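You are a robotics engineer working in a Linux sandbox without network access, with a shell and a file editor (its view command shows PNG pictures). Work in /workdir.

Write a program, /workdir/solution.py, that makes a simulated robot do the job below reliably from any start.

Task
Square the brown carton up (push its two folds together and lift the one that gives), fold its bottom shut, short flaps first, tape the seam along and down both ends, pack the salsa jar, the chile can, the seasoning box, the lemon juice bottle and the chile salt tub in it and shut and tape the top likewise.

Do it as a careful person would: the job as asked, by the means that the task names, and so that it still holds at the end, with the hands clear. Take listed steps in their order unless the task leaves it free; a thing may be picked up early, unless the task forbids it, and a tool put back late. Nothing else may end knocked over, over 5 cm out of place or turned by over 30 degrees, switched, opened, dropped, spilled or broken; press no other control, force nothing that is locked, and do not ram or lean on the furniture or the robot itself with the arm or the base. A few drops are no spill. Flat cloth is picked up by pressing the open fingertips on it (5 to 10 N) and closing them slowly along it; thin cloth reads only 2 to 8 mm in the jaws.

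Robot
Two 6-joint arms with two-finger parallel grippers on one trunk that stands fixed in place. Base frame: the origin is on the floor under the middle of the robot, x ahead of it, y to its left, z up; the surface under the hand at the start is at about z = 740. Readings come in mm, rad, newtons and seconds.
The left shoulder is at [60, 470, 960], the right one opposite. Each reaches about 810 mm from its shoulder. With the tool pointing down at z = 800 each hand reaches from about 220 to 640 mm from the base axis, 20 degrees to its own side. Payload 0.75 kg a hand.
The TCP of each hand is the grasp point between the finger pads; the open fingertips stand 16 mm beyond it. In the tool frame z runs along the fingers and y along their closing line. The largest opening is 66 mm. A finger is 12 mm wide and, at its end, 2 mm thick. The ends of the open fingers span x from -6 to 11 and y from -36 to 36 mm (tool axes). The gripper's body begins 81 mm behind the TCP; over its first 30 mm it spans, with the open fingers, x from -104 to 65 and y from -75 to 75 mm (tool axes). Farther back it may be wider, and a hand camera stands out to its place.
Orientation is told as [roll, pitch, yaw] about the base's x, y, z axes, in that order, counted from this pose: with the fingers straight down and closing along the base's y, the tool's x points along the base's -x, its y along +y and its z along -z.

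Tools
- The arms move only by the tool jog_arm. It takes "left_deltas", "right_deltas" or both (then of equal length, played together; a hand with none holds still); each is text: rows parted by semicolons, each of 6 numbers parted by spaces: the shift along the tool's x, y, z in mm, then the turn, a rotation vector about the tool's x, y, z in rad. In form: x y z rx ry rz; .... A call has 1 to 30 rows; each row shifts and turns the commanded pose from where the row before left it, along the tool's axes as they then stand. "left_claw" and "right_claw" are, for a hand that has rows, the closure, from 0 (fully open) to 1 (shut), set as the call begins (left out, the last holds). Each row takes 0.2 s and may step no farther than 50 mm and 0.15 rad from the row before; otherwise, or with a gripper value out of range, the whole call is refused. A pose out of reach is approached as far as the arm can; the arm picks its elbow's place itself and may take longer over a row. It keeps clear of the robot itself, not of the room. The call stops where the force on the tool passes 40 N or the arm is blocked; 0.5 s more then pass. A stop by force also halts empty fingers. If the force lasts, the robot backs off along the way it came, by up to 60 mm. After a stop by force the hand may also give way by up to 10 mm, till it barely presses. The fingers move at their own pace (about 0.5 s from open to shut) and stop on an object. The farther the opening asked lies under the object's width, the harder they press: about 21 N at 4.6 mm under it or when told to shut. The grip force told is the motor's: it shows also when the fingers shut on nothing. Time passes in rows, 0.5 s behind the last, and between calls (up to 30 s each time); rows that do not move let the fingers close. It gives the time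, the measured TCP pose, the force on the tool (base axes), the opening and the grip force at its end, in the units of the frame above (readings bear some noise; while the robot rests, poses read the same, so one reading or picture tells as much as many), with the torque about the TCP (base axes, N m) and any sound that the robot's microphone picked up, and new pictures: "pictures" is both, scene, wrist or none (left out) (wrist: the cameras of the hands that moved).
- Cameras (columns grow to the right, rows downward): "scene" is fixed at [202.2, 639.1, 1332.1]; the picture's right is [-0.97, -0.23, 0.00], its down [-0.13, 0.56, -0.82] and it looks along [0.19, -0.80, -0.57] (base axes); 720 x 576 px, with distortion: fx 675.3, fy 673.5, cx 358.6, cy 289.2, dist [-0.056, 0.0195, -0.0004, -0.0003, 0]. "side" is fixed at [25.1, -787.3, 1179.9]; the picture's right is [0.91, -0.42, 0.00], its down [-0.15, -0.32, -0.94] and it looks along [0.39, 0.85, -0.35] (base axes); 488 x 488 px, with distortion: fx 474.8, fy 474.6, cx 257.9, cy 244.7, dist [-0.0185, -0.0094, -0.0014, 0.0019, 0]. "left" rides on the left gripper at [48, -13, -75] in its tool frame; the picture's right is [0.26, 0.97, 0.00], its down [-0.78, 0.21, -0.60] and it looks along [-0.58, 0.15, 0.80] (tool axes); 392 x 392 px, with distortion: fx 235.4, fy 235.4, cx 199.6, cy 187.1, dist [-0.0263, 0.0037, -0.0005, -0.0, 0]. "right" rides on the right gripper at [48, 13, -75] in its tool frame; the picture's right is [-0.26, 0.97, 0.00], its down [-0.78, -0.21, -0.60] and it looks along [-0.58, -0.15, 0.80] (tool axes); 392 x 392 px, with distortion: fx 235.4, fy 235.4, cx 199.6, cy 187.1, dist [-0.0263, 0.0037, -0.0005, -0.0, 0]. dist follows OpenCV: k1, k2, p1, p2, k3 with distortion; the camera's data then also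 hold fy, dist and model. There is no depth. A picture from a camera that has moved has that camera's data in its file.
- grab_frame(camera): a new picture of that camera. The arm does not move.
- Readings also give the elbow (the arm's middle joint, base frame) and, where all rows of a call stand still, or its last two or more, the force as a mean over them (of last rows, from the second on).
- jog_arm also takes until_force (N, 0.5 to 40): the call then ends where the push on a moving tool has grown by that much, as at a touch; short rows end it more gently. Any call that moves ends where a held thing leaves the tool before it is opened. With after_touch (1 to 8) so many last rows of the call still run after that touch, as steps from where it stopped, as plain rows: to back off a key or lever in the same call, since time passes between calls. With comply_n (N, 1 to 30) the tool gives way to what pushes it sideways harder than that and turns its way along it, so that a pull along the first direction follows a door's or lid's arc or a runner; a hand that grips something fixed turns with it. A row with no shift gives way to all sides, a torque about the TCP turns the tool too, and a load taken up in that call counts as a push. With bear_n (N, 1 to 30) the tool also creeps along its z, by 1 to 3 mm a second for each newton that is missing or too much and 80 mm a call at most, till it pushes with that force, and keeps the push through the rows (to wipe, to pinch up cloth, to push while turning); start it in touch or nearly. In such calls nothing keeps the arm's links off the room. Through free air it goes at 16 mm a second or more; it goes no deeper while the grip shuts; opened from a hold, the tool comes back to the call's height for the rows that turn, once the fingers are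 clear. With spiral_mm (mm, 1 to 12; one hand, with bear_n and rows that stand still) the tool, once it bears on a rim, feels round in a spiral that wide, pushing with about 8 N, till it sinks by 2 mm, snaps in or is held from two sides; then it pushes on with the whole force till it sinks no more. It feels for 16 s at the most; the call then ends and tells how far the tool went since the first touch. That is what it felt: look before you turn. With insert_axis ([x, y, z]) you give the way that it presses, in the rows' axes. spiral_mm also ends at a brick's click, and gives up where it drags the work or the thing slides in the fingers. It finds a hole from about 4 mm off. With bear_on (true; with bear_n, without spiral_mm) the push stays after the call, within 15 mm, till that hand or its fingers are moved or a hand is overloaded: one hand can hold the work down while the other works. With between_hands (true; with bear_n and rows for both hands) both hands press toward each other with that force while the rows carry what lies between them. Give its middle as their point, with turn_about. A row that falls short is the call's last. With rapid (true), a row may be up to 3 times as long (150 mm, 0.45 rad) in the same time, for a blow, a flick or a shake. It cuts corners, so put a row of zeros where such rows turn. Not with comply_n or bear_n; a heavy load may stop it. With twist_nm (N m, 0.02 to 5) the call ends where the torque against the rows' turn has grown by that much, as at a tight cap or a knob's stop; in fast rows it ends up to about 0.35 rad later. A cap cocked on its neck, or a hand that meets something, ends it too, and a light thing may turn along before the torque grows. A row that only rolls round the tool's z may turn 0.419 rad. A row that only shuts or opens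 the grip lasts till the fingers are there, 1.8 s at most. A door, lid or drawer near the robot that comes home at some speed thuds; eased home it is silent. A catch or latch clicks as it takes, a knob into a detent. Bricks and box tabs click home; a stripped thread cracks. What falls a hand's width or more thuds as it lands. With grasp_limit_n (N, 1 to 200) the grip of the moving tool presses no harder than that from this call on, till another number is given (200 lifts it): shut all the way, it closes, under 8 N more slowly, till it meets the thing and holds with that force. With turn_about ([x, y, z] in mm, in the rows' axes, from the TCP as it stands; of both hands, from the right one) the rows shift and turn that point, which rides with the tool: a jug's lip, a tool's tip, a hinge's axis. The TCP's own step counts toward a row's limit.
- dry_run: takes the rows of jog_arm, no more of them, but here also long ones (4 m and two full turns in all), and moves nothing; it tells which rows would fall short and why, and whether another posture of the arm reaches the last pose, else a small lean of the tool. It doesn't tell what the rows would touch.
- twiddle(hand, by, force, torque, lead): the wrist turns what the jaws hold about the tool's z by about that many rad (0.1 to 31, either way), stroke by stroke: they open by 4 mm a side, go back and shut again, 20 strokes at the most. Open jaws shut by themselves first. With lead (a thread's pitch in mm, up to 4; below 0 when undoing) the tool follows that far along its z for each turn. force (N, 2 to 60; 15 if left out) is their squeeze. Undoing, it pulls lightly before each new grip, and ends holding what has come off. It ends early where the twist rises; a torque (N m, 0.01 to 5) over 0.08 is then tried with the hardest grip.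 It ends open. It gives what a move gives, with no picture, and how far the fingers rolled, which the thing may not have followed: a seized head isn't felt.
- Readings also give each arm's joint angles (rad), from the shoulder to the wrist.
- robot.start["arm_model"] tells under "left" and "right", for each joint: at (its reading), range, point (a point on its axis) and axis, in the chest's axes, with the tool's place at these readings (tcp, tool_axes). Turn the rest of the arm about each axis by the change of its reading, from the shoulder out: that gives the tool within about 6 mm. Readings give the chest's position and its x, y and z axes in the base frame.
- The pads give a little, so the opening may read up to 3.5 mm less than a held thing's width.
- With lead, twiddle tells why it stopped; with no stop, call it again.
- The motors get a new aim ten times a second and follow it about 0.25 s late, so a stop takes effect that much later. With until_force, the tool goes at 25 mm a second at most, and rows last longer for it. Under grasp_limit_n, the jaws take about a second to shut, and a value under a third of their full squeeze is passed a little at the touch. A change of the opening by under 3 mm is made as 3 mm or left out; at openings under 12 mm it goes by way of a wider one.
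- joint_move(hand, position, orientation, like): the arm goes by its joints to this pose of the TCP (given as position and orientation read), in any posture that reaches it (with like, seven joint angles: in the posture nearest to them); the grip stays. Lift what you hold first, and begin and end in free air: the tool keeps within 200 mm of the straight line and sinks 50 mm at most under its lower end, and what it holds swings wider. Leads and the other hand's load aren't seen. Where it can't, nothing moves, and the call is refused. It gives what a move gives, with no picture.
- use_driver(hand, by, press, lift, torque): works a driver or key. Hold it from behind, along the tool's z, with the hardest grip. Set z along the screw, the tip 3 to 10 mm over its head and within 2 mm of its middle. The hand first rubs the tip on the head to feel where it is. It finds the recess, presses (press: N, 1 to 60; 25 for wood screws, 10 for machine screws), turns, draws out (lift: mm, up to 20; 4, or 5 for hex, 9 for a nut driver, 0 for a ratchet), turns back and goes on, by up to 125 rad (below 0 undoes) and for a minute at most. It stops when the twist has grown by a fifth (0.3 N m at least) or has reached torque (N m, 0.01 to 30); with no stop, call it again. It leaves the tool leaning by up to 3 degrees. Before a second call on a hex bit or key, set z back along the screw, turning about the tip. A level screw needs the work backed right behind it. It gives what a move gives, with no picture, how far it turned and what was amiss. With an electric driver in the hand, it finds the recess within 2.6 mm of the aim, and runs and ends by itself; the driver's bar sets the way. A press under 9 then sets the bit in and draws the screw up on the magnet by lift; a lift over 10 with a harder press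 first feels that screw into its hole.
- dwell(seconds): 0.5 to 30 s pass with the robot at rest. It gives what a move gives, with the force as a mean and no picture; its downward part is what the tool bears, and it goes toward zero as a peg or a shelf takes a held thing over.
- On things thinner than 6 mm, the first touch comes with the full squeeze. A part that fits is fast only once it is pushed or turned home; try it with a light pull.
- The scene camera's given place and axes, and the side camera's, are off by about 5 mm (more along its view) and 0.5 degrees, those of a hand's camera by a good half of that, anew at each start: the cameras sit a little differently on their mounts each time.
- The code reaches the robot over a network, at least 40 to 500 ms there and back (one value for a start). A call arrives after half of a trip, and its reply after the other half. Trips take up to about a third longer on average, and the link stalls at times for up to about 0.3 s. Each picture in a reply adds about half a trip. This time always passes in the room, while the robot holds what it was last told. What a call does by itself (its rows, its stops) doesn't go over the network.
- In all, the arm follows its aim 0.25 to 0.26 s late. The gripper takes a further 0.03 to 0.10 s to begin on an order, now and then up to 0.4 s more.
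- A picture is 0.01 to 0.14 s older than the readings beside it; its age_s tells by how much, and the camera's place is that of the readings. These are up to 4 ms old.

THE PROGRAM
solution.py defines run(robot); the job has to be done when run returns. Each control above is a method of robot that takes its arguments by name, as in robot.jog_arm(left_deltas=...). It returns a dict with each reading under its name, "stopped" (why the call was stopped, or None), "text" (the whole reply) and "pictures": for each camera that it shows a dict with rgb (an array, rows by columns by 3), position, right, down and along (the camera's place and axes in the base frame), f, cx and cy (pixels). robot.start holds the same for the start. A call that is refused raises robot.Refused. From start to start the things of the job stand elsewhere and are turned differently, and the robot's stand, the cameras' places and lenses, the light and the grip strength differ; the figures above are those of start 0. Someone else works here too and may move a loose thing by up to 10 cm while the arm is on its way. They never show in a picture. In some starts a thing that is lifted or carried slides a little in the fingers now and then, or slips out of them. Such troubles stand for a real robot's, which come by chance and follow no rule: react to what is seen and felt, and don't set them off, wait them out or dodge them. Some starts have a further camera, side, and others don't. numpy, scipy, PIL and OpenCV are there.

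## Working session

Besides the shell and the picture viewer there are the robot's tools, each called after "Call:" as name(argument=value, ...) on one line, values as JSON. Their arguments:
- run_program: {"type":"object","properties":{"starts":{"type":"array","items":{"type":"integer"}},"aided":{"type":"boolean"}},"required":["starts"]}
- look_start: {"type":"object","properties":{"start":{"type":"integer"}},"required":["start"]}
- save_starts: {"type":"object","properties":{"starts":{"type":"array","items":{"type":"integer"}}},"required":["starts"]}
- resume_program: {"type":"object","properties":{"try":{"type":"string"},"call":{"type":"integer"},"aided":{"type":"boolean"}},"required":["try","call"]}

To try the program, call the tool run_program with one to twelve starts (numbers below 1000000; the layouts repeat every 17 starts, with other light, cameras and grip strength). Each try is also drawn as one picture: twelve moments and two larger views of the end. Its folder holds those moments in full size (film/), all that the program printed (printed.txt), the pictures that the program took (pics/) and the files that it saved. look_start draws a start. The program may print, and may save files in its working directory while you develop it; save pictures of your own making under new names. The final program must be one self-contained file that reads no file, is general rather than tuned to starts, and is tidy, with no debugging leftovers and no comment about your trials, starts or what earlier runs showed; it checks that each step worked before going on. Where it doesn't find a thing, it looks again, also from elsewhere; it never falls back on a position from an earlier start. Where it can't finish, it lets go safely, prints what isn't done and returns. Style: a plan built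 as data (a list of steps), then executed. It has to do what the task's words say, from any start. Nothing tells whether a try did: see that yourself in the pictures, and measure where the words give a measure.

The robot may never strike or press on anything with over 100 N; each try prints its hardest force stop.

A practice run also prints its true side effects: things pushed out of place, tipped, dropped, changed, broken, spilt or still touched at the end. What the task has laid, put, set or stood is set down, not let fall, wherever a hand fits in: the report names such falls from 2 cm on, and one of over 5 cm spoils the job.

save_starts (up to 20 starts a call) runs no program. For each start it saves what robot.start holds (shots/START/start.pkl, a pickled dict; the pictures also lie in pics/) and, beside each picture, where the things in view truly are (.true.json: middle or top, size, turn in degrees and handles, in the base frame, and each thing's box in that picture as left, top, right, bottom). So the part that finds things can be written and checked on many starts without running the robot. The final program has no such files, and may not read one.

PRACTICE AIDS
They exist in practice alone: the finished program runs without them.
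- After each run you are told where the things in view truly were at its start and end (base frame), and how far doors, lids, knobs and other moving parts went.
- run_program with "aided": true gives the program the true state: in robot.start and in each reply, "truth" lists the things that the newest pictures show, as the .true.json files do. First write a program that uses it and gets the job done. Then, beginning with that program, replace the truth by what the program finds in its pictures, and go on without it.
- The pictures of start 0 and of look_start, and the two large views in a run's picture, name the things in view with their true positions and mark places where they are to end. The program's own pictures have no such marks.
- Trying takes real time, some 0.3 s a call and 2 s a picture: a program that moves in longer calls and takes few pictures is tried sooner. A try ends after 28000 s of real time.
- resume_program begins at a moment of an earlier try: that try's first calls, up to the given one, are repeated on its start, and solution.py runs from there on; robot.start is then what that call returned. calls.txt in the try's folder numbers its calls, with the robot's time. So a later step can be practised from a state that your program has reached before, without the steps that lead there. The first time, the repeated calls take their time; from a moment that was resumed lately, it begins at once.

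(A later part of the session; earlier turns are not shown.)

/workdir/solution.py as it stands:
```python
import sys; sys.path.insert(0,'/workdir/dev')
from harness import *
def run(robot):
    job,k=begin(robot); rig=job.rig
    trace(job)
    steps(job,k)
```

View /workdir/runs/096_start7/film.png

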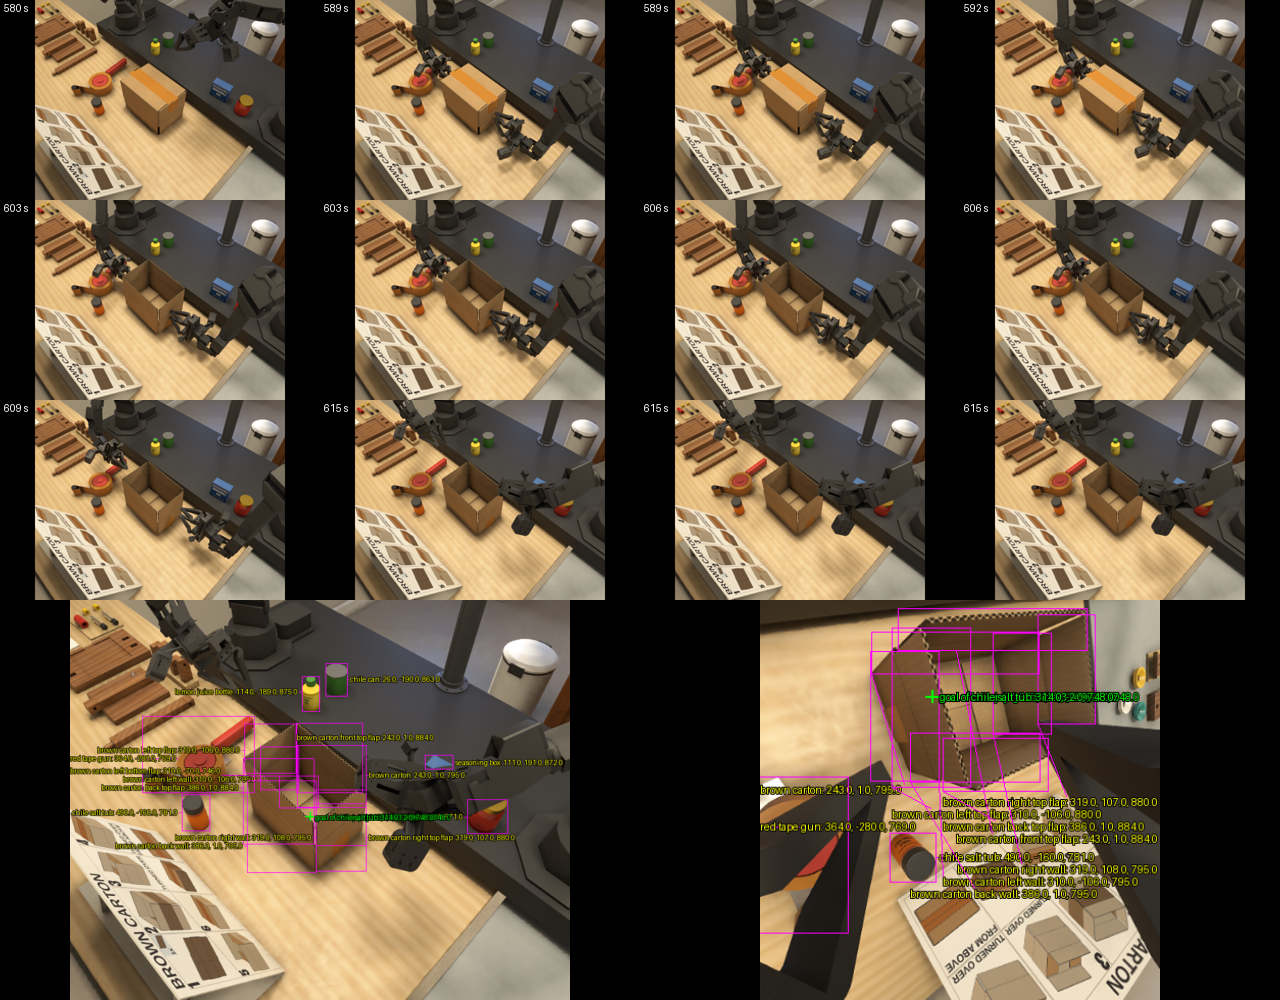

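```bash
cd /workdir && cat src/i_carry.py && cat src/g_things.py && cat runs/096_start7/calls.txt | tail -20 | cut -c1-120
```

```text
def grasps(thing, leans, tilt=0):
    """Poses that take an upright thing from above. A lean above 0 has the camera low; a tilt has one finger low."""
    depth = 36.0 if thing.parts[-1][0] == 'green' else 18.0
    closings = (thing.yaw + 90, thing.yaw - 90) if thing.period else range(0, 360, 20)
    return [(thing.foot + (thing.height - depth) * UP,
             axes(mix(-UP, -heading(closing + 90), lean), y=heading(closing)) @ about(0, rad(tilt)))
            for closing in closings for lean in leans]


def best_grasp(job, thing, hands, leans):
    """The hand and pose that take a thing with the most room around, and that room."""
    rig, found = job.rig, []
    for tilts in ((0,), (-9, 9), (-15, 15)):
        for hand, pose in itertools.product([] if found else hands, [pose for tilt in tilts for pose in grasps(thing, leans, tilt)]):
            if rig.posture(hand, pose, 0.15) is not None:
                room = rig.workable(hand, [backed(pose, 75), pose, raised(pose, 60)], but=(thing.name, 'table', 'carton'), room=0.12)
                cost = 1.5 * rig.effort(hand, pose) + 20 * (1 + pose[1][2, 2]) + 4 * (SIDE[hand] * thing.foot[1] > 0)
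                found += [] if room is None else [(min(room, 16) - cost, room, hand, pose)]
    require(found, f'the {thing.name} is out of reach')
    _, room, hand, pose = max(found, key=lambda one: one[0])
    return hand, pose, room


def pick(job, thing, choose):
    """Take a thing in the grasp that `choose` gives, looking at it last thing before. Returns the hand."""
    rig = job.rig
    for attempt in range(5):
        hand, pose = choose()
        arm, before, yaw = job.arms[hand], thing.foot, thing.yaw
        if norm(job.arms[OTHER[hand]].pose[0] - pose[0]) < 300:
            job.rest(OTHER[hand])
        if not thing.find(job.views(job.look({hand: backed(pose, 75)})), before[2], near=before):
            job.seek(thing, before, before[2])
            continue
        job.note(thing)
        swing = wrap(thing.yaw - yaw, 180)
        if norm(thing.foot - before) > 12 or abs(swing) > 12:
            continue
        pose = pose[0] + thing.foot - before, about(2, rad(swing)) @ pose[1]
        rig.go({hand: backed(pose, 48)})
        rig.settle(hand, within=1.5)
        rig.go({hand: pose}, step=14)
        rig.claw({hand: 0}, rows=2)
        if abs(arm.gap - thing.grip + 2) < 7:
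            place, frame = arm.pose
            frame = axes(cross(frame[:, 0], cross(UP, frame[:, 0]) * np.sign(frame[:, 1] @ cross(UP, frame[:, 0]))), x=frame[:, 0])
            thing.hold = (thing.foot - place) @ frame, frame.T @ about(2, rad(thing.yaw))
            arm.carry([solid.moved(*thing.hold) for solid in thing.solids])
            del rig.things[thing.name]
            return hand
        rig.go({hand: pose}, {hand: pose}, {hand: backed(pose, 90)}, claw={hand: 66})
    raise Trouble(f'the {thing.name} could not be taken')


def carried_to(thing, foot, yaw):
    """The tool's pose that stands a held thing upright at a place."""
    frame = about(2, rad(yaw)) @ thing.hold[1].T
    return foot - frame @ thing.hold[0], frame


def holds(job, hand, thing):
    """Whether a hand still has a thing; if not, it is looked for where it fell."""
    arm = job.arms[hand]
    if arm.gap > thing.grip - 14:
        return True
    arm.carry([])
    job.rig.shift({hand: 40.0}, claw={hand: 66})
    under = level(arm.pose[0]) + TABLE_Z * UP
    job.seek(thing, under, LEDGE_Z)
    return False


def put(job, hand, thing, foot, yaw, gap=66.0):
    """Set a held thing down from just above its place, and leave it."""
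    rig, pose = job.rig, carried_to(thing, foot, yaw)
    rig.go({hand: raised(pose, 14.0)}, step=22)
    rig.go({hand: pose}, step=5, push={hand: -2.0 * UP})
    rig.go({hand: pose}, claw={hand: gap})
    thing.foot, thing.yaw = foot, yaw
    job.arms[hand].carry([])
    rig.go({hand: backed(pose, 70)}, step=25)
    job.note(thing)


def parking_place(job, hand, thing):
    """A free place on the ledge beside the robot, and the yaw that a held thing is to have there."""
    rig, found = job.rig, []
    others = [other.foot for other in job.groceries.values() if other is not thing]
    for x, y, swing in itertools.product((105, 15, -75), range(190, 331, 35), range(-180, 180, 30)):
        foot = np.array([x, -SIDE[hand] * y, LEDGE_Z])
        pose = carried_to(thing, foot, thing.yaw + swing)
        if all(norm(level(foot - other)) > 88 for other in others) and rig.posture(hand, pose, 0.2) is not None:
            found.append((rig.effort(hand, pose) + abs(x - 105) / 200, foot, thing.yaw + swing, pose))
    for _, foot, yaw, pose in sorted(found, key=lambda one: one[0]):
        if (rig.workable(hand, [raised(pose, 30.0), pose, backed(pose, 70)], but=('ledge',), room=0.15) or 0) > 12:
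            return foot, yaw
    raise Trouble(f'there is no room to put the {thing.name} aside')


def work_space(job):
    """Blocks that the carton and the hands will pass through."""
    start, end = job.carton, flat_carton(job.site + 70 * heading(-90), -90)
    sweep = [Block(start.middle + (end.middle - start.middle) * k, (190, 140, 50),
                   about(2, rad(-90 + (1 - k) * wrap(bearing(start.frame[:, 0]) + 90)))) for k in np.linspace(0, 1, 5)]
    return sweep + [Block(job.site + [0, -60, 0], (140, 280, 100)), Block(job.site + [160, 0, 0], (85, 95, 100))]


def clear_table(job):
    """Put the groceries that stand in the way on the ledge."""
    rig, space = job.rig, work_space(job)
    for attempt in range(9):
        in_way = [thing for thing in job.groceries.values() if thing.foot[2] == TABLE_Z
                  and min(block.distance(part.skin(12)).min() for block in space for part in thing.blocks()) < 0]
        if not in_way:
            return
        leans = (-48, -40, -32, -22, -11, 0, 11, 22, 35, 48)
        options = {thing: best_grasp(job, thing, HANDS, leans) for thing in in_way}
        thing = max(options, key=lambda one: min(options[one][2], 14) - one.foot[0] / 200)
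        hand = pick(job, thing, lambda: best_grasp(job, thing, HANDS, leans)[:2])
        rig.shift({hand: 30.0}, step=12)
        if holds(job, hand, thing):
            foot, yaw = parking_place(job, hand, thing)
            rig.travel({hand: raised(carried_to(thing, foot, yaw), 30.0)}, pace=0.85)
            if holds(job, hand, thing):
                put(job, hand, thing, foot, yaw)
    raise Trouble('the table could not be cleared')
def lathe(*rings, at=(0.0, 0.0)):
    """Points on rings, each given by its radius and height."""
    return np.array([[*at, z] + radius * heading(angle) for radius, z in rings for angle in range(0, 360, 15)])


class Thing:
    """A loose thing: coloured convex parts, listed from the lowest up, and blocks to keep clear of."""

    def __init__(self, name, parts, solids, grip, period=0, mark=0):
        self.name, self.parts, self.solids, self.grip, self.period, self.mark = name, parts, solids, grip, period, mark
        self.height = max(solid.middle[2] + solid.half[2] for solid in solids)
        self.foot, self.yaw = None, 0.0

    def blocks(self, foot=None, yaw=None):
        foot, frame = self.foot if foot is None else foot, about(2, rad(self.yaw if yaw is None else yaw))
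        return [solid.moved(foot, frame) for solid in self.solids]

    def match(self, views, foot, yaw, reach, step):
        """The best place within reach of a guess, how well the colours fit there (up to 1) and how much was seen."""
        offsets = np.arange(-reach, reach + 0.01, step)
        shifts = np.stack(np.meshgrid(offsets, offsets, [0.0], indexing='ij'), -1)[:, :, 0]
        parts = [foot + points @ about(2, rad(yaw)).T for _, points in self.parts]
        middle, total, seen = np.vstack(parts).mean(0), np.zeros(shifts.shape[:2]), 0.0
        for picture, pose, evidence in views:
            pixels, depth = picture.project(np.vstack(parts), pose)
            if depth.min() < 70 or not picture.shows(pixels, depth, 0).any():
                continue
            moves = picture.project(middle + shifts, pose)[0] - picture.project(middle, pose)[0]
            pad = int(min(np.abs(moves).max(), 150)) + 2
            low = np.maximum(np.floor(pixels.min(0)).astype(int) - 1, -pad)
            size = np.minimum(np.ceil(pixels.max(0)).astype(int) + 2, picture.size + pad) - low
            labels = np.zeros(size[::-1] * 2, np.uint8)
            for k, points in enumerate(parts):
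                outline = np.rint(((picture.project(points, pose)[0] - low) * 2 + 0.5) * 16).astype(np.int32)
                cv2.fillConvexPoly(labels, cv2.convexHull(outline), k + 1, shift=4)
            weight, fits = depth.mean() / picture.focal[0], 0
            for k, colour in ((k, colour) for k, (colour, _) in enumerate(self.parts) if colour):
                mask = cv2.resize((labels == k + 1).astype(np.float32), None, fx=0.5, fy=0.5, interpolation=cv2.INTER_AREA)
                fits = fits + cv2.matchTemplate(cut(evidence[colour], low - pad, size + 2 * pad), mask, cv2.TM_CCORR)
                seen += weight * (mask * cut(evidence['open'], low, size)).sum()
            total += weight * picture.sample(fits, moves + pad)
        best = np.unravel_index(total.argmax(), total.shape)
        return foot + shifts[best], total[best] / (seen + 250), seen

    def refine(self, views, foot, yaw, swing):
        """Place, yaw and score near a guess."""
        for reach, step, turns in ((30, 2.0, np.arange(-swing, swing + 1, 15)), (8, 1.0, (-8, -4, 0, 4, 8)), (3, 0.5, (-2, -1, 0, 1, 2))):
            found = [(*self.match(views, foot, yaw + by, reach, step), yaw + by) for by in (turns if self.period else [0])]
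            foot, score, _, yaw = max(found, key=lambda one: one[1])
            if score < 0.15:
                break
        return foot, yaw, score

    def guesses(self, views, floor):
        """Places where the colour of the marking part shows."""
        (colour, points), places = self.parts[self.mark], []
        middle = (points.min(0) + points.max(0)) / 2
        for picture, pose, evidence in views:
            mask = cv2.morphologyEx((evidence[colour] > 0.5).astype(np.uint8), cv2.MORPH_CLOSE, np.ones((5, 5), np.uint8))
            _, _, stats, centres = cv2.connectedComponentsWithStats(mask)
            for area, centre in zip(stats[1:, 4], centres[1:]):
                ray = picture.rays(centre, pose)[0]
                distance = (floor + middle[2] - pose[0][2]) / min(ray[2], -0.1)
                place, area = pose[0] + ray * distance - middle, area * (distance / picture.focal[0]) ** 2
                if 200 < area < 14000 and -100 < place[0] < 740 and abs(place[1]) < 480:
                    places.append(level(place) + floor * UP)
        places.sort(key=lambda place: -sum(norm(place - other) < 25 for other in places))
        return [place for k, place in enumerate(places) if all(norm(place - other) > 18 for other in places[:k])][:16]

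    def find(self, views, floor=TABLE_Z, near=None, taken=(), enough=0.4):
        """Look for the thing in pictures, each with its pose, outside the blocks taken; tells whether it was found."""
        colours = {colour for colour, _ in self.parts if colour}
        views = [(picture, pose, {'open': np.float32(picture.blind == 0), **{colour: picture.evidence(colour) for colour in colours}})
                 for picture, pose in views]
        found = [] if near is None else [self.refine(views, near, self.yaw, 0)]
        if not found or found[0][2] < enough + 0.15:
            found += [self.refine(views, place, 0.0, min(self.period / 2, 45 if self.period == 360 else 90))
                      for place in self.guesses(views, floor) if near is None or norm(place - near) < 150]
        found = [one for one in found if all(block.distance(one[0] + 20 * UP) > 8 for block in taken)]
        foot, yaw, self.score = max(found, key=lambda one: one[2], default=(None, 0, 0))
        if self.score > enough:
            self.foot, self.yaw = foot, yaw
        return self.score > enough


def cut(image, low, size):
    """A window of an image, with zeros beyond its borders."""
    return cv2.warpAffine(image, np.float32([[1, 0, -low[0]], [0, 1, -low[1]]]), (int(size[0]), int(size[1])), flags=cv2.INTER_NEAREST)


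def can(radius, height, at=(0.0, 0.0)):
    return Block((*at, height / 2), (radius, radius, height / 2), rounding=radius)


def groceries():
    box = Block((0, 0, 39), (38, 17, 39))
    return [
        Thing('salsa jar', [('red', lathe((26, 1), (28, 6), (28, 56), (25, 66))), ('yellow', lathe((25.5, 66), (25.5, 76)))], [can(28, 76)], 56),
        Thing('chile can', [('green', lathe((27, 1), (27, 59))), ('grey', lathe((27, 59), (27, 60)))], [can(27, 60)], 54),
        Thing('seasoning box', [('blue', box.corners())], [box], 34, 180),
        Thing('lemon juice bottle', [('yellow', lathe((20, 0), (21, 4), (21, 55), (10, 68))), ('green', lathe((9.5, 68), (9.5, 84)))], [can(21, 84)], 42),
        Thing('chile salt tub', [('orange', lathe((20.5, 0), (20.5, 67))), ('black', lathe((21.5, 67), (21.5, 82)))], [can(21.5, 82)], 43)]


def tape_gun():
    """The tape gun lying on its side; its x runs from the handle to the roller."""
    handle = Block((-89, -17, 29), (64, 10, 15))
    roll = (36.0, 8.5)
    parts = [('red', handle.corners()), (None, lathe((54, 5), (54, 53), at=roll)), ('red', lathe((38, 53), (38, 54), at=roll))]
    return Thing('tape gun', parts, [handle, can(54, 58, roll), Block((115, -35, 28), (40, 30, 28))], 20, 360, 2)
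318 578.9 s jog_arm
319 579.3 s grab_frame
320 579.9 s grab_frame
321 582.7 s jog_arm
322 587.3 s jog_arm
323 589.0 s jog_arm
324 589.4 s grab_frame
325 591.2 s jog_arm
326 591.6 s grab_frame
327 598.9 s jog_arm
328 603.0 s jog_arm
329 603.4 s grab_frame
330 605.2 s jog_arm
331 605.6 s grab_frame
332 608.3 s jog_arm
333 608.7 s grab_frame
334 612.6 s jog_arm
335 612.9 s grab_frame
336 613.4 s grab_frame
337 614.5 s grab_frame
```

```bash
cd /workdir && cat src/h_job.py && cat src/d_carton.py
```

```text
class Job:
    """What is known of the things on the table, and the rig that works on them."""

    def __init__(self, robot):
        self.rig = Rig(robot)
        self.arms = self.rig.arms
        self.carton, self.gun, self.groceries = None, tape_gun(), {thing.name: thing for thing in groceries()}
        self.pictures, self.site, self.gun_home = [], None, None

    def views(self, pictures):
        return [(picture, self.rig.calibration.camera(picture)) for picture in pictures]

    def look(self, station):
        """Pictures by the hands of a station."""
        self.rig.travel(station, claw={hand: 66 for hand in station})
        return [self.rig.picture(hand) for hand in station]

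    def rest(self, *hands):
        self.rig.travel({hand: rest_pose(hand) for hand in hands or HANDS})

    def note(self, thing):
        self.rig.things[thing.name] = thing.blocks()

    def believe(self, carton):
        self.carton = carton
        self.rig.things['carton'] = carton.blocks()

    def accept(self, fit):
        """Believe a fit of the carton if it is good; tells whether it is."""
        good = fit.score() > 0.42 and fit.counts.sum() > 60
        if good:
            self.believe(fit.carton)
        return good

    def viewpoint(self, hand, at, distance=290.0, azimuths=(60, 90, 120), elevations=(55, 68)):
        """A pose near the present one from which a hand's camera sees a point; azimuths count toward its side."""
        rig, found = self.rig, []
        for azimuth, elevation, side in itertools.product(azimuths, elevations, range(0, 360, 45)):
            pose = view_pose(hand, at + distance * mix(heading(-SIDE[hand] * azimuth), UP, elevation), at, heading(side))
            if rig.posture(hand, pose, 0.15) is not None:
                found.append((rig.effort(hand, pose), pose))
        for _, pose in sorted(found, key=lambda one: one[0]):
            if rig.workable(hand, [pose], but=()) > 30:
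                return pose
        raise Trouble(f'the {hand} hand cannot get a view')

    def locate(self, pictures, angles, reach, tilt=False):
        """The fit of the carton to pictures; `angles` gives the range of each angle that is not known."""
        views, carton = self.views(pictures), self.carton
        if reach > 40:
            carton = search(views, carton, reach, 32, 8.0)[0]
        spread = {'x': 10, 'y': 10, 'yaw': 4, **({'z': 5, 'roll': 4, 'pitch': 4} if tilt else {})}
        for attempt in range(2):
            if attempt == 0 and reach:
                carton = search(views, carton, min(reach, 24), 10, 4.0)[0]
            for name, (low, high) in angles.items():
                carton = scan(views, carton, name, np.arange(low, high + 1, 3.0 if name == 'walls' else 4.0))
            fit = Fit(self.rig.calibration, pictures, carton, {**spread, **dict.fromkeys(angles, 6)}).refine()
            carton = fit.carton
            if not angles:
                break
        return fit

    def observe(self, angles=None, hands=HANDS, reach=24, tilt=False, **where):
        """Look at the carton with the hands' cameras and bring what is believed of it up to date."""
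        angles, pictures = angles or {}, []
        for distance, reach in ((290, reach), (350, 130)):
            pictures += self.look({hand: self.viewpoint(hand, self.carton.middle, distance, **where) for hand in hands})
            pictures += [self.rig.picture(camera) for camera in self.rig.fixed_cameras if reach > 40]
            fit = self.locate(pictures, angles, reach, tilt)
            if self.accept(fit):
                return fit
        raise Trouble('the carton is not where it should be')

    def seek(self, thing, near=None, floor=TABLE_Z):
        """Look for a thing again, from ever more places."""
        taken = [block for other in [self.gun, *self.groceries.values()] if other is not thing and other.foot is not None
                 for block in other.blocks()]
        spots = [(430, 200), (430, -150), (560, 200), (560, -150), (280, 280), (300, -330)]
        pictures = [self.rig.picture(camera) for camera in self.rig.fixed_cameras]
        for at in ([] if near is None else [near] * 2) + [np.array([*spot, TABLE_Z]) for spot in spots]:
            hand = 'left' if at[1] > -20 else 'right'
            azimuths = (90, 130, 170) if len(pictures) % 2 else (50, 90, 130)
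            pictures += self.look({hand: self.viewpoint(hand, at, 300, azimuths)})
            if any(thing.find(self.views(pictures), z, taken=taken) for z in {floor, TABLE_Z}):
                self.note(thing)
                return
            if hand == 'right':
                self.rest(hand)
        raise Trouble(f'the {thing.name} was not found')


def mirrored(hand, place, at, side):
    """A view that is given for the left hand, for either hand."""
    flip = np.array([1, -SIDE[hand], 1])
    return view_pose(hand, place * flip, np.array([*at, TABLE_Z]) * flip, heading(side) * flip)


def balance_colours(job):
    """Take each camera's colour cast from how it shows the flat carton."""
    points = job.carton.middle + Block((0, 0, 0), (150, 100, 5)).skin(20) @ job.carton.frame.T
    for camera, cast in job.rig.casts.items():
        tones = [np.empty((0, 3))]
        for picture, pose in job.views(picture for picture in job.pictures if picture.camera == camera):
            pixels, depth = picture.project(points, pose)
            tones.append(picture.sample(picture.tones, pixels[None])[0][picture.shows(pixels, depth)])
        if len(np.vstack(tones)) > 60:
            cast[:] = np.clip(np.median(np.vstack(tones), axis=0)[1:] - [0.24, 0.38], -0.08, 0.08)


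def find_flat_carton(job, pictures):
    """The best fit of the flat carton to pictures whose cameras may be some degrees off."""
    guesses = [search([view], flat_carton((350, -60), -90), (130, 200), 48, 8.0) for view in job.views(pictures)]
    guesses.sort(key=lambda guess: -sum(score for other, score in guesses + [guess] if norm(other.middle - guess[0].middle) < 45))
    fits = []
    for guess, _ in guesses[:3]:
        fits.append(Fit(job.rig.calibration, job.pictures, guess, {'x': 25, 'y': 25, 'yaw': 5}).from_afar())
        if fits[-1].score() > 0.5:
            break
    return max(fits, key=Fit.score)


def survey(job):
    """Look over the table, find the flat carton, and learn from its edges what the readings are off by."""
    rig = job.rig
    rig.things['unknown'] = [Block((450, 0, TABLE_Z), (300, 500, 90)), Block((700, 0, 900), (90, 500, 200))]
    for hand in HANDS:
        rig.anchor(hand)
    job.pictures = job.look({hand: mirrored(hand, (330, 300, 1040), (540, 170), 0) for hand in HANDS})
    over = job.look({hand: mirrored(hand, (250, 170, 1090), (420, 40), 0) for hand in HANDS})
    over += job.look({hand: mirrored(hand, (230, 360, 1070), (370, at), 0) for hand, at in (('left', 200), ('right', 290))})
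    fixed = [rig.picture(camera) for camera in rig.fixed_cameras]
    job.pictures += over + fixed
    fit = find_flat_carton(job, over[:2] + fixed)
    require(fit.score() > 0.35, 'the flat carton was not found')
    middle = fit.carton.middle
    for hand in HANDS[::-1]:
        flip = np.array([1, -SIDE[hand], 1])
        for place, side in (((30, 90, 170), 45), ((-90, 90, 170), 0), ((-90, 100, 160), 135), ((30, 90, 160), 225), ((-90, 260, 240), 270)):
            pose = view_pose(hand, middle + place * flip, middle, heading(side) * flip)
            if (rig.workable(hand, [pose], but=(), room=0.12) or 0) > 20:
                job.pictures += job.look({hand: pose})
    fit = Fit(rig.calibration, job.pictures, fit.carton, {'x': 25, 'y': 25, 'yaw': 5}).from_afar()
    require(fit.score() > 0.45, 'the edges of the flat carton do not fit')
    fit.keep()
    job.believe(fit.carton)
    balance_colours(job)


def find_things(job):
    """Find the tape gun and the groceries."""
    views, taken = job.views(job.pictures), []
    for thing in [job.gun, *job.groceries.values()]:
        if not thing.find(views[:8] if thing is job.gun else views, taken=taken):
            job.seek(thing)
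        job.note(thing)
        taken += thing.blocks()
    behind = max(thing.foot[0] for thing in job.groceries.values())
    job.rig.things['unknown'] = [Block((behind + 150, 0, 960), (70, 500, 130)), Block((behind + 130, 0, 800), (70, 500, 60))]
    roll = job.gun.blocks()[1].middle
    job.site = np.array([302.0, np.clip(roll[1] + 410, 95, 140), TABLE_Z])
    job.gun_home, job.pictures = (job.gun.foot, job.gun.yaw), []
CARD = 3.7
LONG, SHORT = 210.0, 140.0
WALLS = ('front', 'right', 'back', 'left')
FLAPS = [f'{wall} {end}' for end in ('bottom', 'top') for wall in WALLS]
LEDGE_PLATE = (LEDGE.middle[None], LEDGE.frame[None], LEDGE.half[None])


class Carton:
    """The carton as twelve plates.

    Its own axes: x along the front wall to the right, y toward the top flaps, z from the front wall to the back.
    Its origin is the middle of the tube. Angles are in degrees: 'walls' is 90 when squared, a flap 90 when shut.
    """

    def __init__(self, middle, frame, angles):
        self.middle, self.frame, self.angles = np.array(middle, float), frame, {**dict.fromkeys(FLAPS, 0.0), **angles}

    def changed(self, changes):
        """The carton with 'x', 'y', 'z', 'roll', 'pitch', 'yaw' (base axes) or its angles changed by so much."""
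        angles = {name: angle + changes.get(name, 0.0) for name, angle in self.angles.items()}
        x, _, z = self.frame.T
        shear = (mix(x, z, angles['walls']) - mix(x, z, self.angles['walls'])) * SHORT / 2
        shift, swing = ([changes.get(name, 0.0) for name in names] for names in ('xyz', ('roll', 'pitch', 'yaw')))
        return Carton(self.middle + shift + shear, turn(rad(swing)) @ self.frame, angles)

    def set(self, angles):
        return self.changed({name: angle - self.angles[name] for name, angle in angles.items()})

    def blocks(self):
        return [Block(middle, half, frame) for middle, frame, half in zip(*self.plates())]

    def plates(self):
        """Middles, axes (along the hinge, away from it, outward) and half sizes of walls and flaps."""
        x, y, z = self.frame.T
        slant = mix(x, z, self.angles['walls'])
        middles, frames, halves = [], [], []
        for along, length, offset in ((x, LONG, -slant * SHORT / 2), (slant, SHORT, x * LONG / 2),
                                      (-x, LONG, slant * SHORT / 2), (-slant, SHORT, -x * LONG / 2)):
            out = -cross(along, y)
            middles.append(self.middle + offset + out * CARD / 2)
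            frames.append(np.column_stack([along, y, out]))
            halves.append((length / 2, 53.0 if length == LONG else 49.0, CARD / 2))
        for k, name in enumerate(FLAPS):
            along, _, out = frames[k % 4].T
            way = y if k >= 4 else -y
            angle = self.angles[name]
            away = mix(way, -out, angle)
            middles.append(middles[k % 4] + way * halves[k % 4][1] + away * 35.5)
            frames.append(np.column_stack([along, away, mix(out, way, angle)]))
            halves.append((halves[k % 4][0] - 3.0, 35.0, CARD / 2))
        return np.array(middles), np.array(frames), np.array(halves)


def flat_carton(middle, yaw):
    along = heading(yaw)
    height = TABLE_Z + CARD + SHORT / 2 * np.sin(rad(2.0))
    return Carton(level(middle) + height * UP, axes(UP, x=along), {'walls': 2.0})


def hidden(points, eye, plates, shrink=0.4):
    """Which points lie behind a plate, seen from the eye."""
    middles, frames, halves = plates
    start = np.einsum('pij,pni->pnj', frames, points[None] - middles[:, None])
    ray = np.einsum('pij,pi->pj', frames, eye - middles)[:, None] - start
    ray[np.abs(ray) < 1e-9] = 1e-9
    half = (halves - shrink)[:, None]
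    a, b = (-half - start) / ray, (half - start) / ray
    enter, leave = np.minimum(a, b).max(-1), np.maximum(a, b).min(-1)
    return ((enter < leave) & (leave > 0) & (enter < 1)).any(0)


class Outline:
    """Points on the edges of the carton that one picture shows."""

    def __init__(self, picture, pose, plates, spacing=9.0, whole=False):
        middles, frames, halves = plates
        index, local, along, inward, hinge = [], [], [], [], []
        for k, half in enumerate(halves):
            eye = (pose[0] - middles[k]) @ frames[k]
            face = np.sign(eye[2])
            for axis, sign in itertools.product((0, 1), (-1, 1)):
                joined = k < 4 or (axis == 1 and sign < 0)
                if k < 4 and axis == 1:
                    continue
                count = max(3, int(2 * half[1 - axis] / spacing))
                points = np.zeros((count, 3))
                points[:, axis] = sign * half[axis]
                points[:, 1 - axis] = np.linspace(-1, 1, count) * (half[1 - axis] - 4)
                rim_shows = sign * eye[axis] > half[axis]
                points[:, 2] = half[2] * (-face if rim_shows and not joined else face)
                index += [k] * count
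                local.append(points)
                along += [np.eye(3)[1 - axis]] * count
                inward += [-sign * np.eye(3)[axis]] * count
                hinge += [joined] * count
        self.index, self.local, self.hinge = np.array(index), np.vstack(local), np.array(hinge)
        points = self.points(plates)
        pixels, depth = picture.project(points, pose)
        tangent, inner = (picture.project(points + np.einsum('nij,nj->ni', frames[self.index], np.array(way)), pose)[0]
                          - pixels for way in (along, inward))
        length = np.linalg.norm(tangent, axis=1)
        keep = picture.shows(pixels, depth) & ~hidden(points, pose[0], LEDGE_PLATE, -4.0)
        keep = whole | keep & (length > 0.25 * picture.focal[0] / np.maximum(depth, 1))
        keep[keep] = ~hidden(points[keep], pose[0], plates)
        self.along = np.einsum('nij,nj->ni', frames[self.index], np.array(along))[keep]
        self.index, self.local, self.hinge = self.index[keep], self.local[keep], self.hinge[keep]
        self.pixels, self.tangent = pixels[keep], tangent[keep] / length[keep, None]
        self.normal = self.tangent[:, ::-1] * [1, -1]
        self.normal *= np.where((self.normal * inner[keep]).sum(1) > 0, -1, 1)[:, None]
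        self.picture = picture

    def points(self, plates):
        return plates[0][self.index] + np.einsum('nij,nj->ni', plates[1][self.index], self.local)

    def response(self, reach):
        """How much the picture looks like an edge of card at each whole pixel across each point (0 to 1)."""
        picture = self.picture
        steps = np.arange(-reach - 3, reach + 4)
        grid = self.pixels[:, None] + steps[None, :, None] * self.normal[:, None]
        tones = sum(picture.sample(picture.tones, grid + shift * self.tangent[:, None]) for shift in (-3, -1, 1, 3)) / 4
        jump = (tones[:, 4:-2] - tones[:, 2:-4]) * [1.0, 2.5, 1.0]
        edge = np.linalg.norm(jump, axis=-1)
        light = tones[..., 0]
        crease = np.maximum(np.minimum(light[:, :-6], light[:, 6:]) - light[:, 3:-3], 0)
        strength = np.where(self.hinge[:, None], np.maximum(edge, 2.5 * crease), edge)
        card = (tones[:, :-6, 1] + tones[:, :-6, 2] > 0.15) | (tones[:, :-6, 0] > 5.3)
        seen = picture.shows(grid[:, 3:-3], np.full(strength.shape, 100.0))
        return strength ** 2 / (strength ** 2 + 0.07 ** 2) * card * seen, strength

    def match(self, sigma):
        """Where the edges are found (pixels along the normals) and how sure that is."""
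        reach = int(np.ceil(2.5 * sigma)) + 1
        score, strength = self.response(reach)
        offsets = np.arange(-reach, reach + 1)
        peak = np.zeros(score.shape, bool)
        peak[:, 1:-1] = (strength[:, 1:-1] >= strength[:, :-2]) & (strength[:, 1:-1] > strength[:, 2:])
        score = score * peak
        best = np.clip((score * np.exp(-0.5 * (offsets / (1.5 * sigma)) ** 2)).argmax(1), 1, 2 * reach - 1)
        rows = np.arange(len(best))
        a, b, c = (strength[rows, best + k] for k in (-1, 0, 1))
        return offsets[best] + np.clip(0.5 * (a - c) / np.minimum(a - 2 * b + c, -1e-6), -0.5, 0.5), score[rows, best]
```

```bash
cd /workdir
cat src/b_kin.py && cat src/k_fold.py
```

```text
class Linkage:
    """Geometry of one arm: waist, shoulder, elbow, forearm roll, wrist pitch and wrist roll."""
    UPPER = np.array([59.55, 0.0, 300.0])
    FORE = 300.0
    HAND = 199.8
    FLANGE = np.array([[0.0, 0.0, 1.0], [0.0, 1.0, 0.0], [-1.0, 0.0, 0.0]])
    JOINTS = [0, 1, 3, 4, 5, 6]

    def __init__(self, hand, start):
        model = start['arm_model'][hand]
        self.side = SIDE[hand]
        self.shoulder = np.array(model['point'][1]) + np.round(start['chest position'])
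        self.limits = np.array(model['range'])[self.JOINTS]

    def links(self, q):
        """Elbow, wrist, TCP and tool axes."""
        upper = about(2, self.side * q[0]) @ about(1, q[1])
        elbow = self.shoulder + upper @ self.UPPER
        fore = upper @ about(1, q[2] - np.pi / 2)
        wrist = elbow + fore[:, 0] * self.FORE
        tool = fore @ about(0, self.side * q[3]) @ about(1, q[4]) @ about(0, self.side * q[5]) @ self.FLANGE
        return elbow, wrist, wrist + tool[:, 2] * self.HAND, tool

    def pose(self, q):
        return self.links(q)[2:]

    def postures(self, pose):
        """The joint angles that give a pose, whatever the limits: none, or one for each way of the wrist."""
        w = pose[0] - self.HAND * pose[1][:, 2] - self.shoulder
        span, upper = norm(w), norm(self.UPPER)
        if not 120 < span < upper + self.FORE - 0.5:
            return []
        slope = np.arctan2(np.hypot(w[0], w[1]), w[2])
        first = slope - np.arccos((upper ** 2 + span ** 2 - self.FORE ** 2) / (2 * upper * span))
        second = slope + np.arccos((self.FORE ** 2 + span ** 2 - upper ** 2) / (2 * self.FORE * span))
        waist, lift = np.arctan2(w[1], w[0]), first - np.arctan2(self.UPPER[0], self.UPPER[2])
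        m = (about(2, waist) @ about(1, second - np.pi / 2)).T @ pose[1] @ self.FLANGE.T
        return [np.array([self.side * waist, lift, second - lift, self.side * np.arctan2(s * m[1, 0], -s * m[2, 0]),
                          s * np.arccos(np.clip(m[0, 0], -1, 1)), self.side * np.arctan2(s * m[0, 1], s * m[0, 2])])
                for s in (1, -1)]

    def nearest(self, pose, q):
        """The joint angles for a pose that lie nearest to q, or None."""
        found = [q + wrap(other - q, 2 * np.pi) for other in self.postures(pose)]
        return min(found, key=lambda other: np.abs(other - q).sum()) if found else None

    def room(self, q):
        """How far (rad) a posture is from the limits, the stretched elbow and the straight wrist."""
        return min((q - self.limits[:, 0]).min(), (self.limits[:, 1] - q).min(), abs(q[4]), q[2] - 0.2)

    def posture(self, pose):
        """The joint angles for a pose with the wrist bent the usual way, or None."""
        found = self.postures(pose)
        return found[0] if found else None

    def jacobian(self, q, point):
        """How a point given in the tool's axes moves with each joint (mm per rad)."""
        places = [place + frame @ point for place, frame in map(self.pose, [q, *(q + np.eye(6) * 1e-5)])]
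        return (np.array(places[1:]) - places[0]).T / 1e-5


def finger_points(gap, side, backs=(0, 60, 85), across=(-1, 1)):
    """Points that span one finger, in the tool's axes."""
    return np.array([(x * min(6 + 0.38 * back, 28), side * (gap / 2 + y), 16 - back) for back in backs for x in across
                     for y in (0.1 * min(back, 60), 2 + 0.42 * min(back, 60))])


PALM = {hand: [Block((0, 0, -80.5), (22, 75, 11.5)), Block((54.5, 13 * SIDE[hand], -77.5), (10.5, 10, 11.5)),
               Block((-67, 0, -109), (45, 33, 20)), Block((0, 0, -161), (35, 32, 69))] for hand in HANDS}
PALM_POINTS = {hand: np.vstack([block.skin(16) for block in PALM[hand]]) for hand in HANDS}


def hand_points(hand, gap):
    """Points all over a hand, in the tool's axes."""
    return np.vstack([finger_points(gap, side, range(0, 85, 7), (-1, 0, 1)) for side in (-1, 1)] + [PALM_POINTS[hand]])
BENCH = np.array([312.0, 0.0, 0.0])


def standing(carton):
    """The middle of a standing carton, and the ways along its seam to the right and across it to the far side."""
    along = unit(level(carton.frame[:, 0]))
    along = along * -np.sign(along[1])
    return carton.middle, along, cross(UP, along)


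def upper_flap(carton, toward):
    """The name of the flap at the upper end of the wall that faces some way."""
    wall = WALLS[int(np.argmax(carton.plates()[1][:4, :, 2] @ toward))]
    return f"{wall} {'top' if carton.frame[2, 1] > 0 else 'bottom'}"


def upper_flaps(carton, way):
    return [upper_flap(carton, side * way) for side in (-1, 1)]


def stand_up(job):
    """Take the lying carton by its upper bottom flap and stand it on its top flaps."""
    rig, arm = job.rig, job.arms['right']
    for attempt in range(3):
        _, along, far = front_wall(job.carton)
        pinch, walls = job.carton.plates()[0][2] - 93 * far, job.carton.angles['walls']
        goal = Carton(np.array([305.0, -40.0, TABLE_Z + 123.5]), axes(AHEAD, x=heading(-90)), job.carton.angles)
        end = goal.plates()[0][2] + 93 * UP

        def frame(pitch, along):
            far = cross(UP, along)
            return axes(mix(mix(far, -UP, pitch), -along, 25), y=-mix(UP, far, pitch))

        first, last = frame(25, along), frame(90, heading(-90))
        lifted, top = pinch + 90 * far + 90 * UP, level(end) + 1025 * UP
        rig.travel({'left': rest_pose('left'), 'right': backed(tip_at(pinch, first), 62)}, claw={'right': 66}, within=3)
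        rig.go({'right': tip_at(pinch, first)}, step=15)
        rig.claw({'right': 0}, rows=2)
        if arm.gap > 1.0:
            rig.go({'right': tip_at(lifted, first)}, {'right': tip_at(level(lifted + top) / 2 + 1025 * UP, frame(55, heading(-90)))},
                   {'right': tip_at(top, last)}, {'right': tip_at(end + 14 * UP, last)}, step=16, swing=0.08)
            rig.go({'right': tip_at(end - 2 * UP, last)}, step=5)
            job.believe(goal)
        rig.claw({'right': 50})
        rig.go({'right': backed(arm.target, 65)}, step=20)
        job.observe({'walls': (walls - 15, walls + 15)})
        if job.carton.frame[2, 1] < -0.9:
            return
    raise Trouble('the carton could not be stood up')


def tucking(carton, inward, height, lean, gap=66.0):
    """Both hands' inner fingertips, so far inside the short walls and so high over the short flaps' hinges."""
    middle, along, far = standing(carton)
    station = {}
    for hand, side in SIDE.items():
        frame = leaning(-side * along, lean, -far)
        point = middle + side * (105 - inward) * along + (49 + height) * UP
        station[hand] = tip_at(point, frame, np.sign(frame[:, 1] @ along) * -side * (gap / 2 + 1))
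    return station


def fold_short_flaps(job):
    """Push the short flaps into the empty carton and crease them against their walls, so that they stay shut."""
    rig = job.rig
    for attempt in range(3):
        carton = job.carton
        flaps = upper_flaps(carton, standing(carton)[1])
        way = [(-25, 60, 35), (5, 56, 35), (25, 50, 32), (42, 33, 28), (48, 5, 25), (46, -15, 25), (42, -30, 25)]
        rig.travel(tucking(carton, -25, 105, 35), claw=dict.fromkeys(HANDS, 66), within=4)
        rig.go(*[tucking(carton, *point) for point in way], step=10)
        for gap in (54, 42, 29):
            rig.go(tucking(carton, 42 - 0.9 * (66 - gap), -30 - 0.2 * (66 - gap), 25, gap), step=6, claw=dict.fromkeys(HANDS, gap))
        rig.go(tucking(carton, 42, -30, 25), step=8, claw=dict.fromkeys(HANDS, 66))
        rig.go(tucking(carton, 46, 5, 25), tucking(carton, 46, 100, 25), step=14)
        job.believe(carton.changed({'walls': 89 - carton.angles['walls'], **dict(zip('xy', (carton.angles['walls'] - 89) * -1.2 * carton.frame[:2, 0]))})
                    .set(dict.fromkeys(flaps, 94.0)))
        job.observe({'walls': (75, 100), **dict.fromkeys(flaps, (20, 120))})
        if min(job.carton.angles[flap] for flap in flaps) > 78:
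            return
    raise Trouble('the short flaps do not stay down')


def on_long_flap(carton, hand, angle, radius, off=0.0):
    """A point on the long flap that a hand works on (the right one has the far flap), and the way along that flap."""
    middle, _, far = standing(carton)
    out = SIDE[hand] * far
    away = mix(UP, -out, angle)
    return middle + 53 * UP + 71.5 * out + radius * away + off * mix(out, UP, angle), away


def pinching(carton, hand, angle, back=0.0):
    """A hand's grip on the corner of its long flap."""
    (point, away), side = on_long_flap(carton, hand, angle, 54), SIDE[hand] * standing(carton)[1]
    return backed(tip_at(point + 74 * side, axes(mix(-away, -side, 55), x=SIDE[hand] * away)), back)


def long_flaps(carton):
    return dict(zip(HANDS, upper_flaps(carton, standing(carton)[2])))


def start_long_flaps(job):
    """Roll the long flaps inward by their corners, so that they keep a slant."""
    rig = job.rig
    for attempt in range(3):
        carton, flaps = job.carton, long_flaps(job.carton)
        begin = {hand: min(carton.angles[flaps[hand]], 35) for hand in HANDS}

        def grips(angle, share=1.0, back=0.0):
            return {hand: pinching(carton, hand, begin[hand] + (angle - begin[hand]) * share, back) for hand in HANDS}

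        rig.travel(grips(0, 0, 65), claw=dict.fromkeys(HANDS, 50), within=3)
        rig.go(grips(0, 0), step=16)
        rig.claw(dict.fromkeys(HANDS, 0), rows=2)
        rig.go(grips(54, 0.35), grips(54, 0.7), grips(54), grips(54), grips(30), step=8, swing=0.08)
        rig.claw(dict.fromkeys(HANDS, 30))
        rig.go(grips(27, 1, 70), step=16)
        job.believe(carton.set(dict.fromkeys(flaps.values(), 25.0)))
        job.observe(dict.fromkeys(flaps.values(), (-12, 60)))
        if min(job.carton.angles[flap] for flap in flaps.values()) > 16:
            return
    raise Trouble('the long flaps could not be started')


def creasing(carton, hand, angle, off=7.0):
    """A hand's shut fingertips on the outside of its long flap."""
    _, along, far = standing(carton)
    point = on_long_flap(carton, hand, angle, 55, off)[0] + 8 * SIDE[hand] * along
    return tip_at(point, leaning(-SIDE[hand] * along, 41, -far))


def fold_long_flaps(job):
    """Press both long flaps down at once, so that they stay half shut."""
    rig = job.rig
    for attempt in range(3):
        carton, flaps, far = job.carton, long_flaps(job.carton), standing(job.carton)[2]
        begin = {hand: carton.angles[flaps[hand]] for hand in HANDS}
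        rig.travel({hand: raised(creasing(carton, hand, begin[hand], 20), 40.0) for hand in HANDS}, claw=dict.fromkeys(HANDS, 0), within=2.5)
        rig.go(*[{hand: creasing(carton, hand, begin[hand], off) for hand in HANDS} for off in (20, 7)], step=12)
        for angle in (42, 60, 76, 91):
            rig.go({hand: creasing(carton, hand, max(angle, begin[hand])) for hand in HANDS}, step=5,
                   push={hand: -9.0 * mix(SIDE[hand] * far, UP, angle) for hand in HANDS})
        rig.shift({hand: 75 * UP + 35 * SIDE[hand] * far for hand in HANDS}, step=14)
        job.believe(carton.set(dict.fromkeys(flaps.values(), 50.0)))
        job.observe(dict.fromkeys(flaps.values(), (0, 85)))
        if min(job.carton.angles[flap] for flap in flaps.values()) > 40:
            return
    raise Trouble('the long flaps do not stay folded')


def holding(carton, at, height, across=0.0):
    """The left hand's open fingertips on either side of the seam."""
    middle, along, far = standing(carton)
    return tip_at(middle + at * along + across * far + (56 + height) * UP, leaning(along, 35, along))


def hold_shut(job):
    """Press both long flaps down with the left hand, which stays there."""
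    rig, carton = job.rig, job.carton
    rig.travel({'left': holding(carton, -72, 75)}, claw={'left': 66}, within=2.5)
    rig.go({'left': holding(carton, -72, 30)}, step=12)
    rig.go({'left': holding(carton, -72, 4)}, step=6, push={'left': -16.0 * UP})
    job.believe(carton.set(dict.fromkeys(long_flaps(carton).values(), 90.0)))
```

```bash
cd /workdir && cat src/a_math.py && cat dev/fk.py && cat dev/try.py
```

```text
import itertools

import cv2
import numpy as np
from scipy.optimize import minimize
from scipy.spatial.transform import Rotation

UP = np.array([0.0, 0.0, 1.0])
AHEAD = np.array([1.0, 0.0, 0.0])
HANDS = ('left', 'right')
SIDE = {'left': -1, 'right': 1}
OTHER = {'left': 'right', 'right': 'left'}
TOOL_AT_REST = np.diag([-1.0, 1.0, -1.0])


class Trouble(Exception):
    """A step did not work."""


def rad(degrees):
    return np.radians(degrees)


def unit(v):
    v = np.asarray(v, float)
    return v / np.linalg.norm(v)


def norm(v):
    return float(np.linalg.norm(v))


def cross(a, b):
    return np.array([a[1] * b[2] - a[2] * b[1], a[2] * b[0] - a[0] * b[2], a[0] * b[1] - a[1] * b[0]])


def turn(vector):
    """Rotation matrix of a rotation vector."""
    return cv2.Rodrigues(np.asarray(vector, float))[0]


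def turn_of(matrix):
    """Rotation vector of a rotation matrix."""
    return Rotation.from_matrix(matrix).as_rotvec()


def about(axis, angle):
    """Rotation matrix about the x, y or z axis (0, 1, 2)."""
    c, s = np.cos(angle), np.sin(angle)
    i, j = (axis + 1) % 3, (axis + 2) % 3
    m = np.eye(3)
    m[i, i], m[i, j], m[j, i], m[j, j] = c, -s, s, c
    return m


def heading(degrees):
    return np.array([np.cos(rad(degrees)), np.sin(rad(degrees)), 0.0])


def mix(a, b, degrees):
    """The direction that lies so many degrees from a toward b."""
    return np.cos(rad(degrees)) * np.asarray(a) + np.sin(rad(degrees)) * np.asarray(b)


def wrap(degrees, period=360):
    return (degrees + period / 2) % period - period / 2


def axes(z, x=None, y=None):
    """Axes with this z, and with x or y as near to the given one as can be."""
    z = unit(z)
    if x is None:
        x = cross(y, z)
    x = unit(x - z * np.dot(x, z))
    return np.column_stack([x, cross(z, x), z])


def line(a, b, step=30.0, swing=0.1, count=None):
    """Poses from a (left out) to b, evenly spaced."""
    w = turn_of(a[1].T @ b[1])
    count = count or max(1, int(np.ceil(max(norm(b[0] - a[0]) / step, norm(w) / swing))))
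    return [(a[0] + (b[0] - a[0]) * k / count, a[1] @ turn(w * k / count)) for k in range(1, count + 1)]


def shifted(pose, change):
    """A pose moved along and turned about its own axes."""
    return pose[0] + pose[1] @ change[:3], pose[1] @ turn(change[3:])


def raised(pose, by):
    return pose[0] + np.asarray(by) * (UP if np.isscalar(by) else 1), pose[1]


def backed(pose, by):
    """A tool's pose drawn back along its fingers."""
    return pose[0] - by * pose[1][:, 2], pose[1]


def tip_at(point, frame, side=0.0):
    """The tool's pose that brings the fingertips, or the tip that lies so far along the tool's y, to a point."""
    return point - frame @ [0.0, side, 16.0], frame


def level(v):
    return np.array([v[0], v[1], 0.0])


def bearing(v):
    return float(np.degrees(np.arctan2(v[1], v[0])))


def ramp(values, zero, one):
    return np.clip((values - zero) / (one - zero), 0, 1)


def require(condition, trouble):
    if not condition:
        raise Trouble(trouble)


class Block:
    """A box whose upright edges may be rounded, up to a cylinder."""

    def __init__(self, middle, half, frame=np.eye(3), rounding=0.0):
        self.middle, self.half = np.array(middle, float), np.array(half, float)
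        self.frame, self.rounding = frame, rounding

    def distance(self, points):
        d = np.abs((points - self.middle) @ self.frame) - self.half
        x, y = d[..., 0] + self.rounding, d[..., 1] + self.rounding
        flat = np.hypot(np.maximum(x, 0), np.maximum(y, 0)) + np.minimum(np.maximum(x, y), 0) - self.rounding
        return np.hypot(np.maximum(flat, 0), np.maximum(d[..., 2], 0)) + np.minimum(np.maximum(flat, d[..., 2]), 0)

    def moved(self, place, frame):
        return Block(place + frame @ self.middle, self.half, frame @ self.frame, self.rounding)

    def corners(self):
        return self.middle + (np.array(list(itertools.product((-1, 1), repeat=3))) * self.half) @ self.frame.T

    def skin(self, spacing):
        """Points all over the box's faces."""
        grid = np.array(list(itertools.product(*[np.linspace(-1, 1, int(2 * h / spacing) + 2) for h in self.half])))
        return self.middle + (grid[np.abs(grid).max(1) == 1] * self.half) @ self.frame.T


TABLE_Z, LEDGE_Z = 740.0, 833.0
LEDGE = Block((-135, 0, 808), (300, 600, 25))
"""kinematic stand-in for checking reach and routes"""
import sys; sys.path.insert(0,'/workdir/dev')
from harness import *
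class Fake:
    fake=1
    class Refused(Exception): pass
    def __init__(s,n,job=None):
        s.start=pickle.load(open(f'/workdir/shots/{n%17}/start.pkl','rb')); s.r=dict(s.start); s.K={h:Linkage(h,s.start) for h in HANDS}
        s.q={h:np.array(s.r[h+'_joint angles'])[Linkage.JOINTS] for h in HANDS}; s.sag=np.array([0,-15,-7,0,0,0])/1e3
        if job:
            s.job=job; s.q={h:a.read for h,a in job[0].arms.items()}
            for h,a in job[0].arms.items(): s.r[h+'_joint angles']=list(np.insert(a.read,2,0)); s.r[h+'_finger_gap']=a.gap; a.told=a.read+s.sag
            s.start=dict(s.r)
    def jog_arm(s,**k):
        for h in HANDS:
            if h+'_deltas' in k:
                q=s.q[h]+s.sag; P=s.K[h].pose(q); rows=k[h+'_deltas'].split(';'); m=3 if k.get('rapid') else 1
                for row in rows:
                    v=np.array(row.split(),float); assert norm(v[:3])<=50*m and norm(v[3:])<=.15*m; P=shifted(P,v); q=s.K[h].nearest(P,q)
                s.q[h]=q-s.sag; s.r[h+'_joint angles']=list(np.insert(s.q[h],2,0))
                if h+'_claw' in k: s.r[h+'_finger_gap']=66*(1-k[h+'_claw'])
        s.r['time_s']+=.2*len(rows)+.7; return dict(s.r)
    def joint_move(s,**k): return dict(s.r)
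    def dwell(s,seconds): s.r['time_s']+=seconds; return dict(s.r)
    def grab_frame(s,camera): s.r['time_s']+=.4; return dict(pictures=s.r['pictures'])
"""kinematic dry run of solution.py from a saved job: python3 dev/try.py RUN [TIME]"""
exec(open('/workdir/dev/fk.py').read())
sys.path.insert(0,'/workdir'); os.chdir('/tmp')
run=sys.argv[1]; J=load(run,float(sys.argv[2]) if len(sys.argv)>2 else None); n=int(glob.glob(f'/workdir/runs/{run}*')[0].split('start')[1])
import solution
B.Job.observe=lambda s,*a,**k:types.SimpleNamespace(pictures=[]); B.taped=lambda *a:True; B.Thing.find=lambda *a,**k:True; B.measure_gun=lambda *a:1999; solution.gun_st=lambda *a:0
B.Job.locate=lambda s,*a,**k:types.SimpleNamespace(score=lambda:1,counts=np.ones(1)*999,carton=s.carton)
_j=Fake.jog_arm
def jog(s,**k):
    g={h:s.r[h+'_finger_gap'] for h in HANDS}; _j(s,**k); job=J[0]
    for h in HANDS:
        if k.get(h+'_claw')==1:
            a=job.arms[h]
            if a.cargo or 'grasp_limit_n' in k: s.r[h+'_finger_gap']=g[h]
            for t in [job.gun,*job.groceries.values()]:
                if t.name in job.rig.things and min(b.distance(a.target[0]) for b in t.blocks())<0: s.r[h+'_finger_gap']=t.grip
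    return dict(s.r)
Fake.jog_arm=jog
solution.run(Fake(n,J))
```

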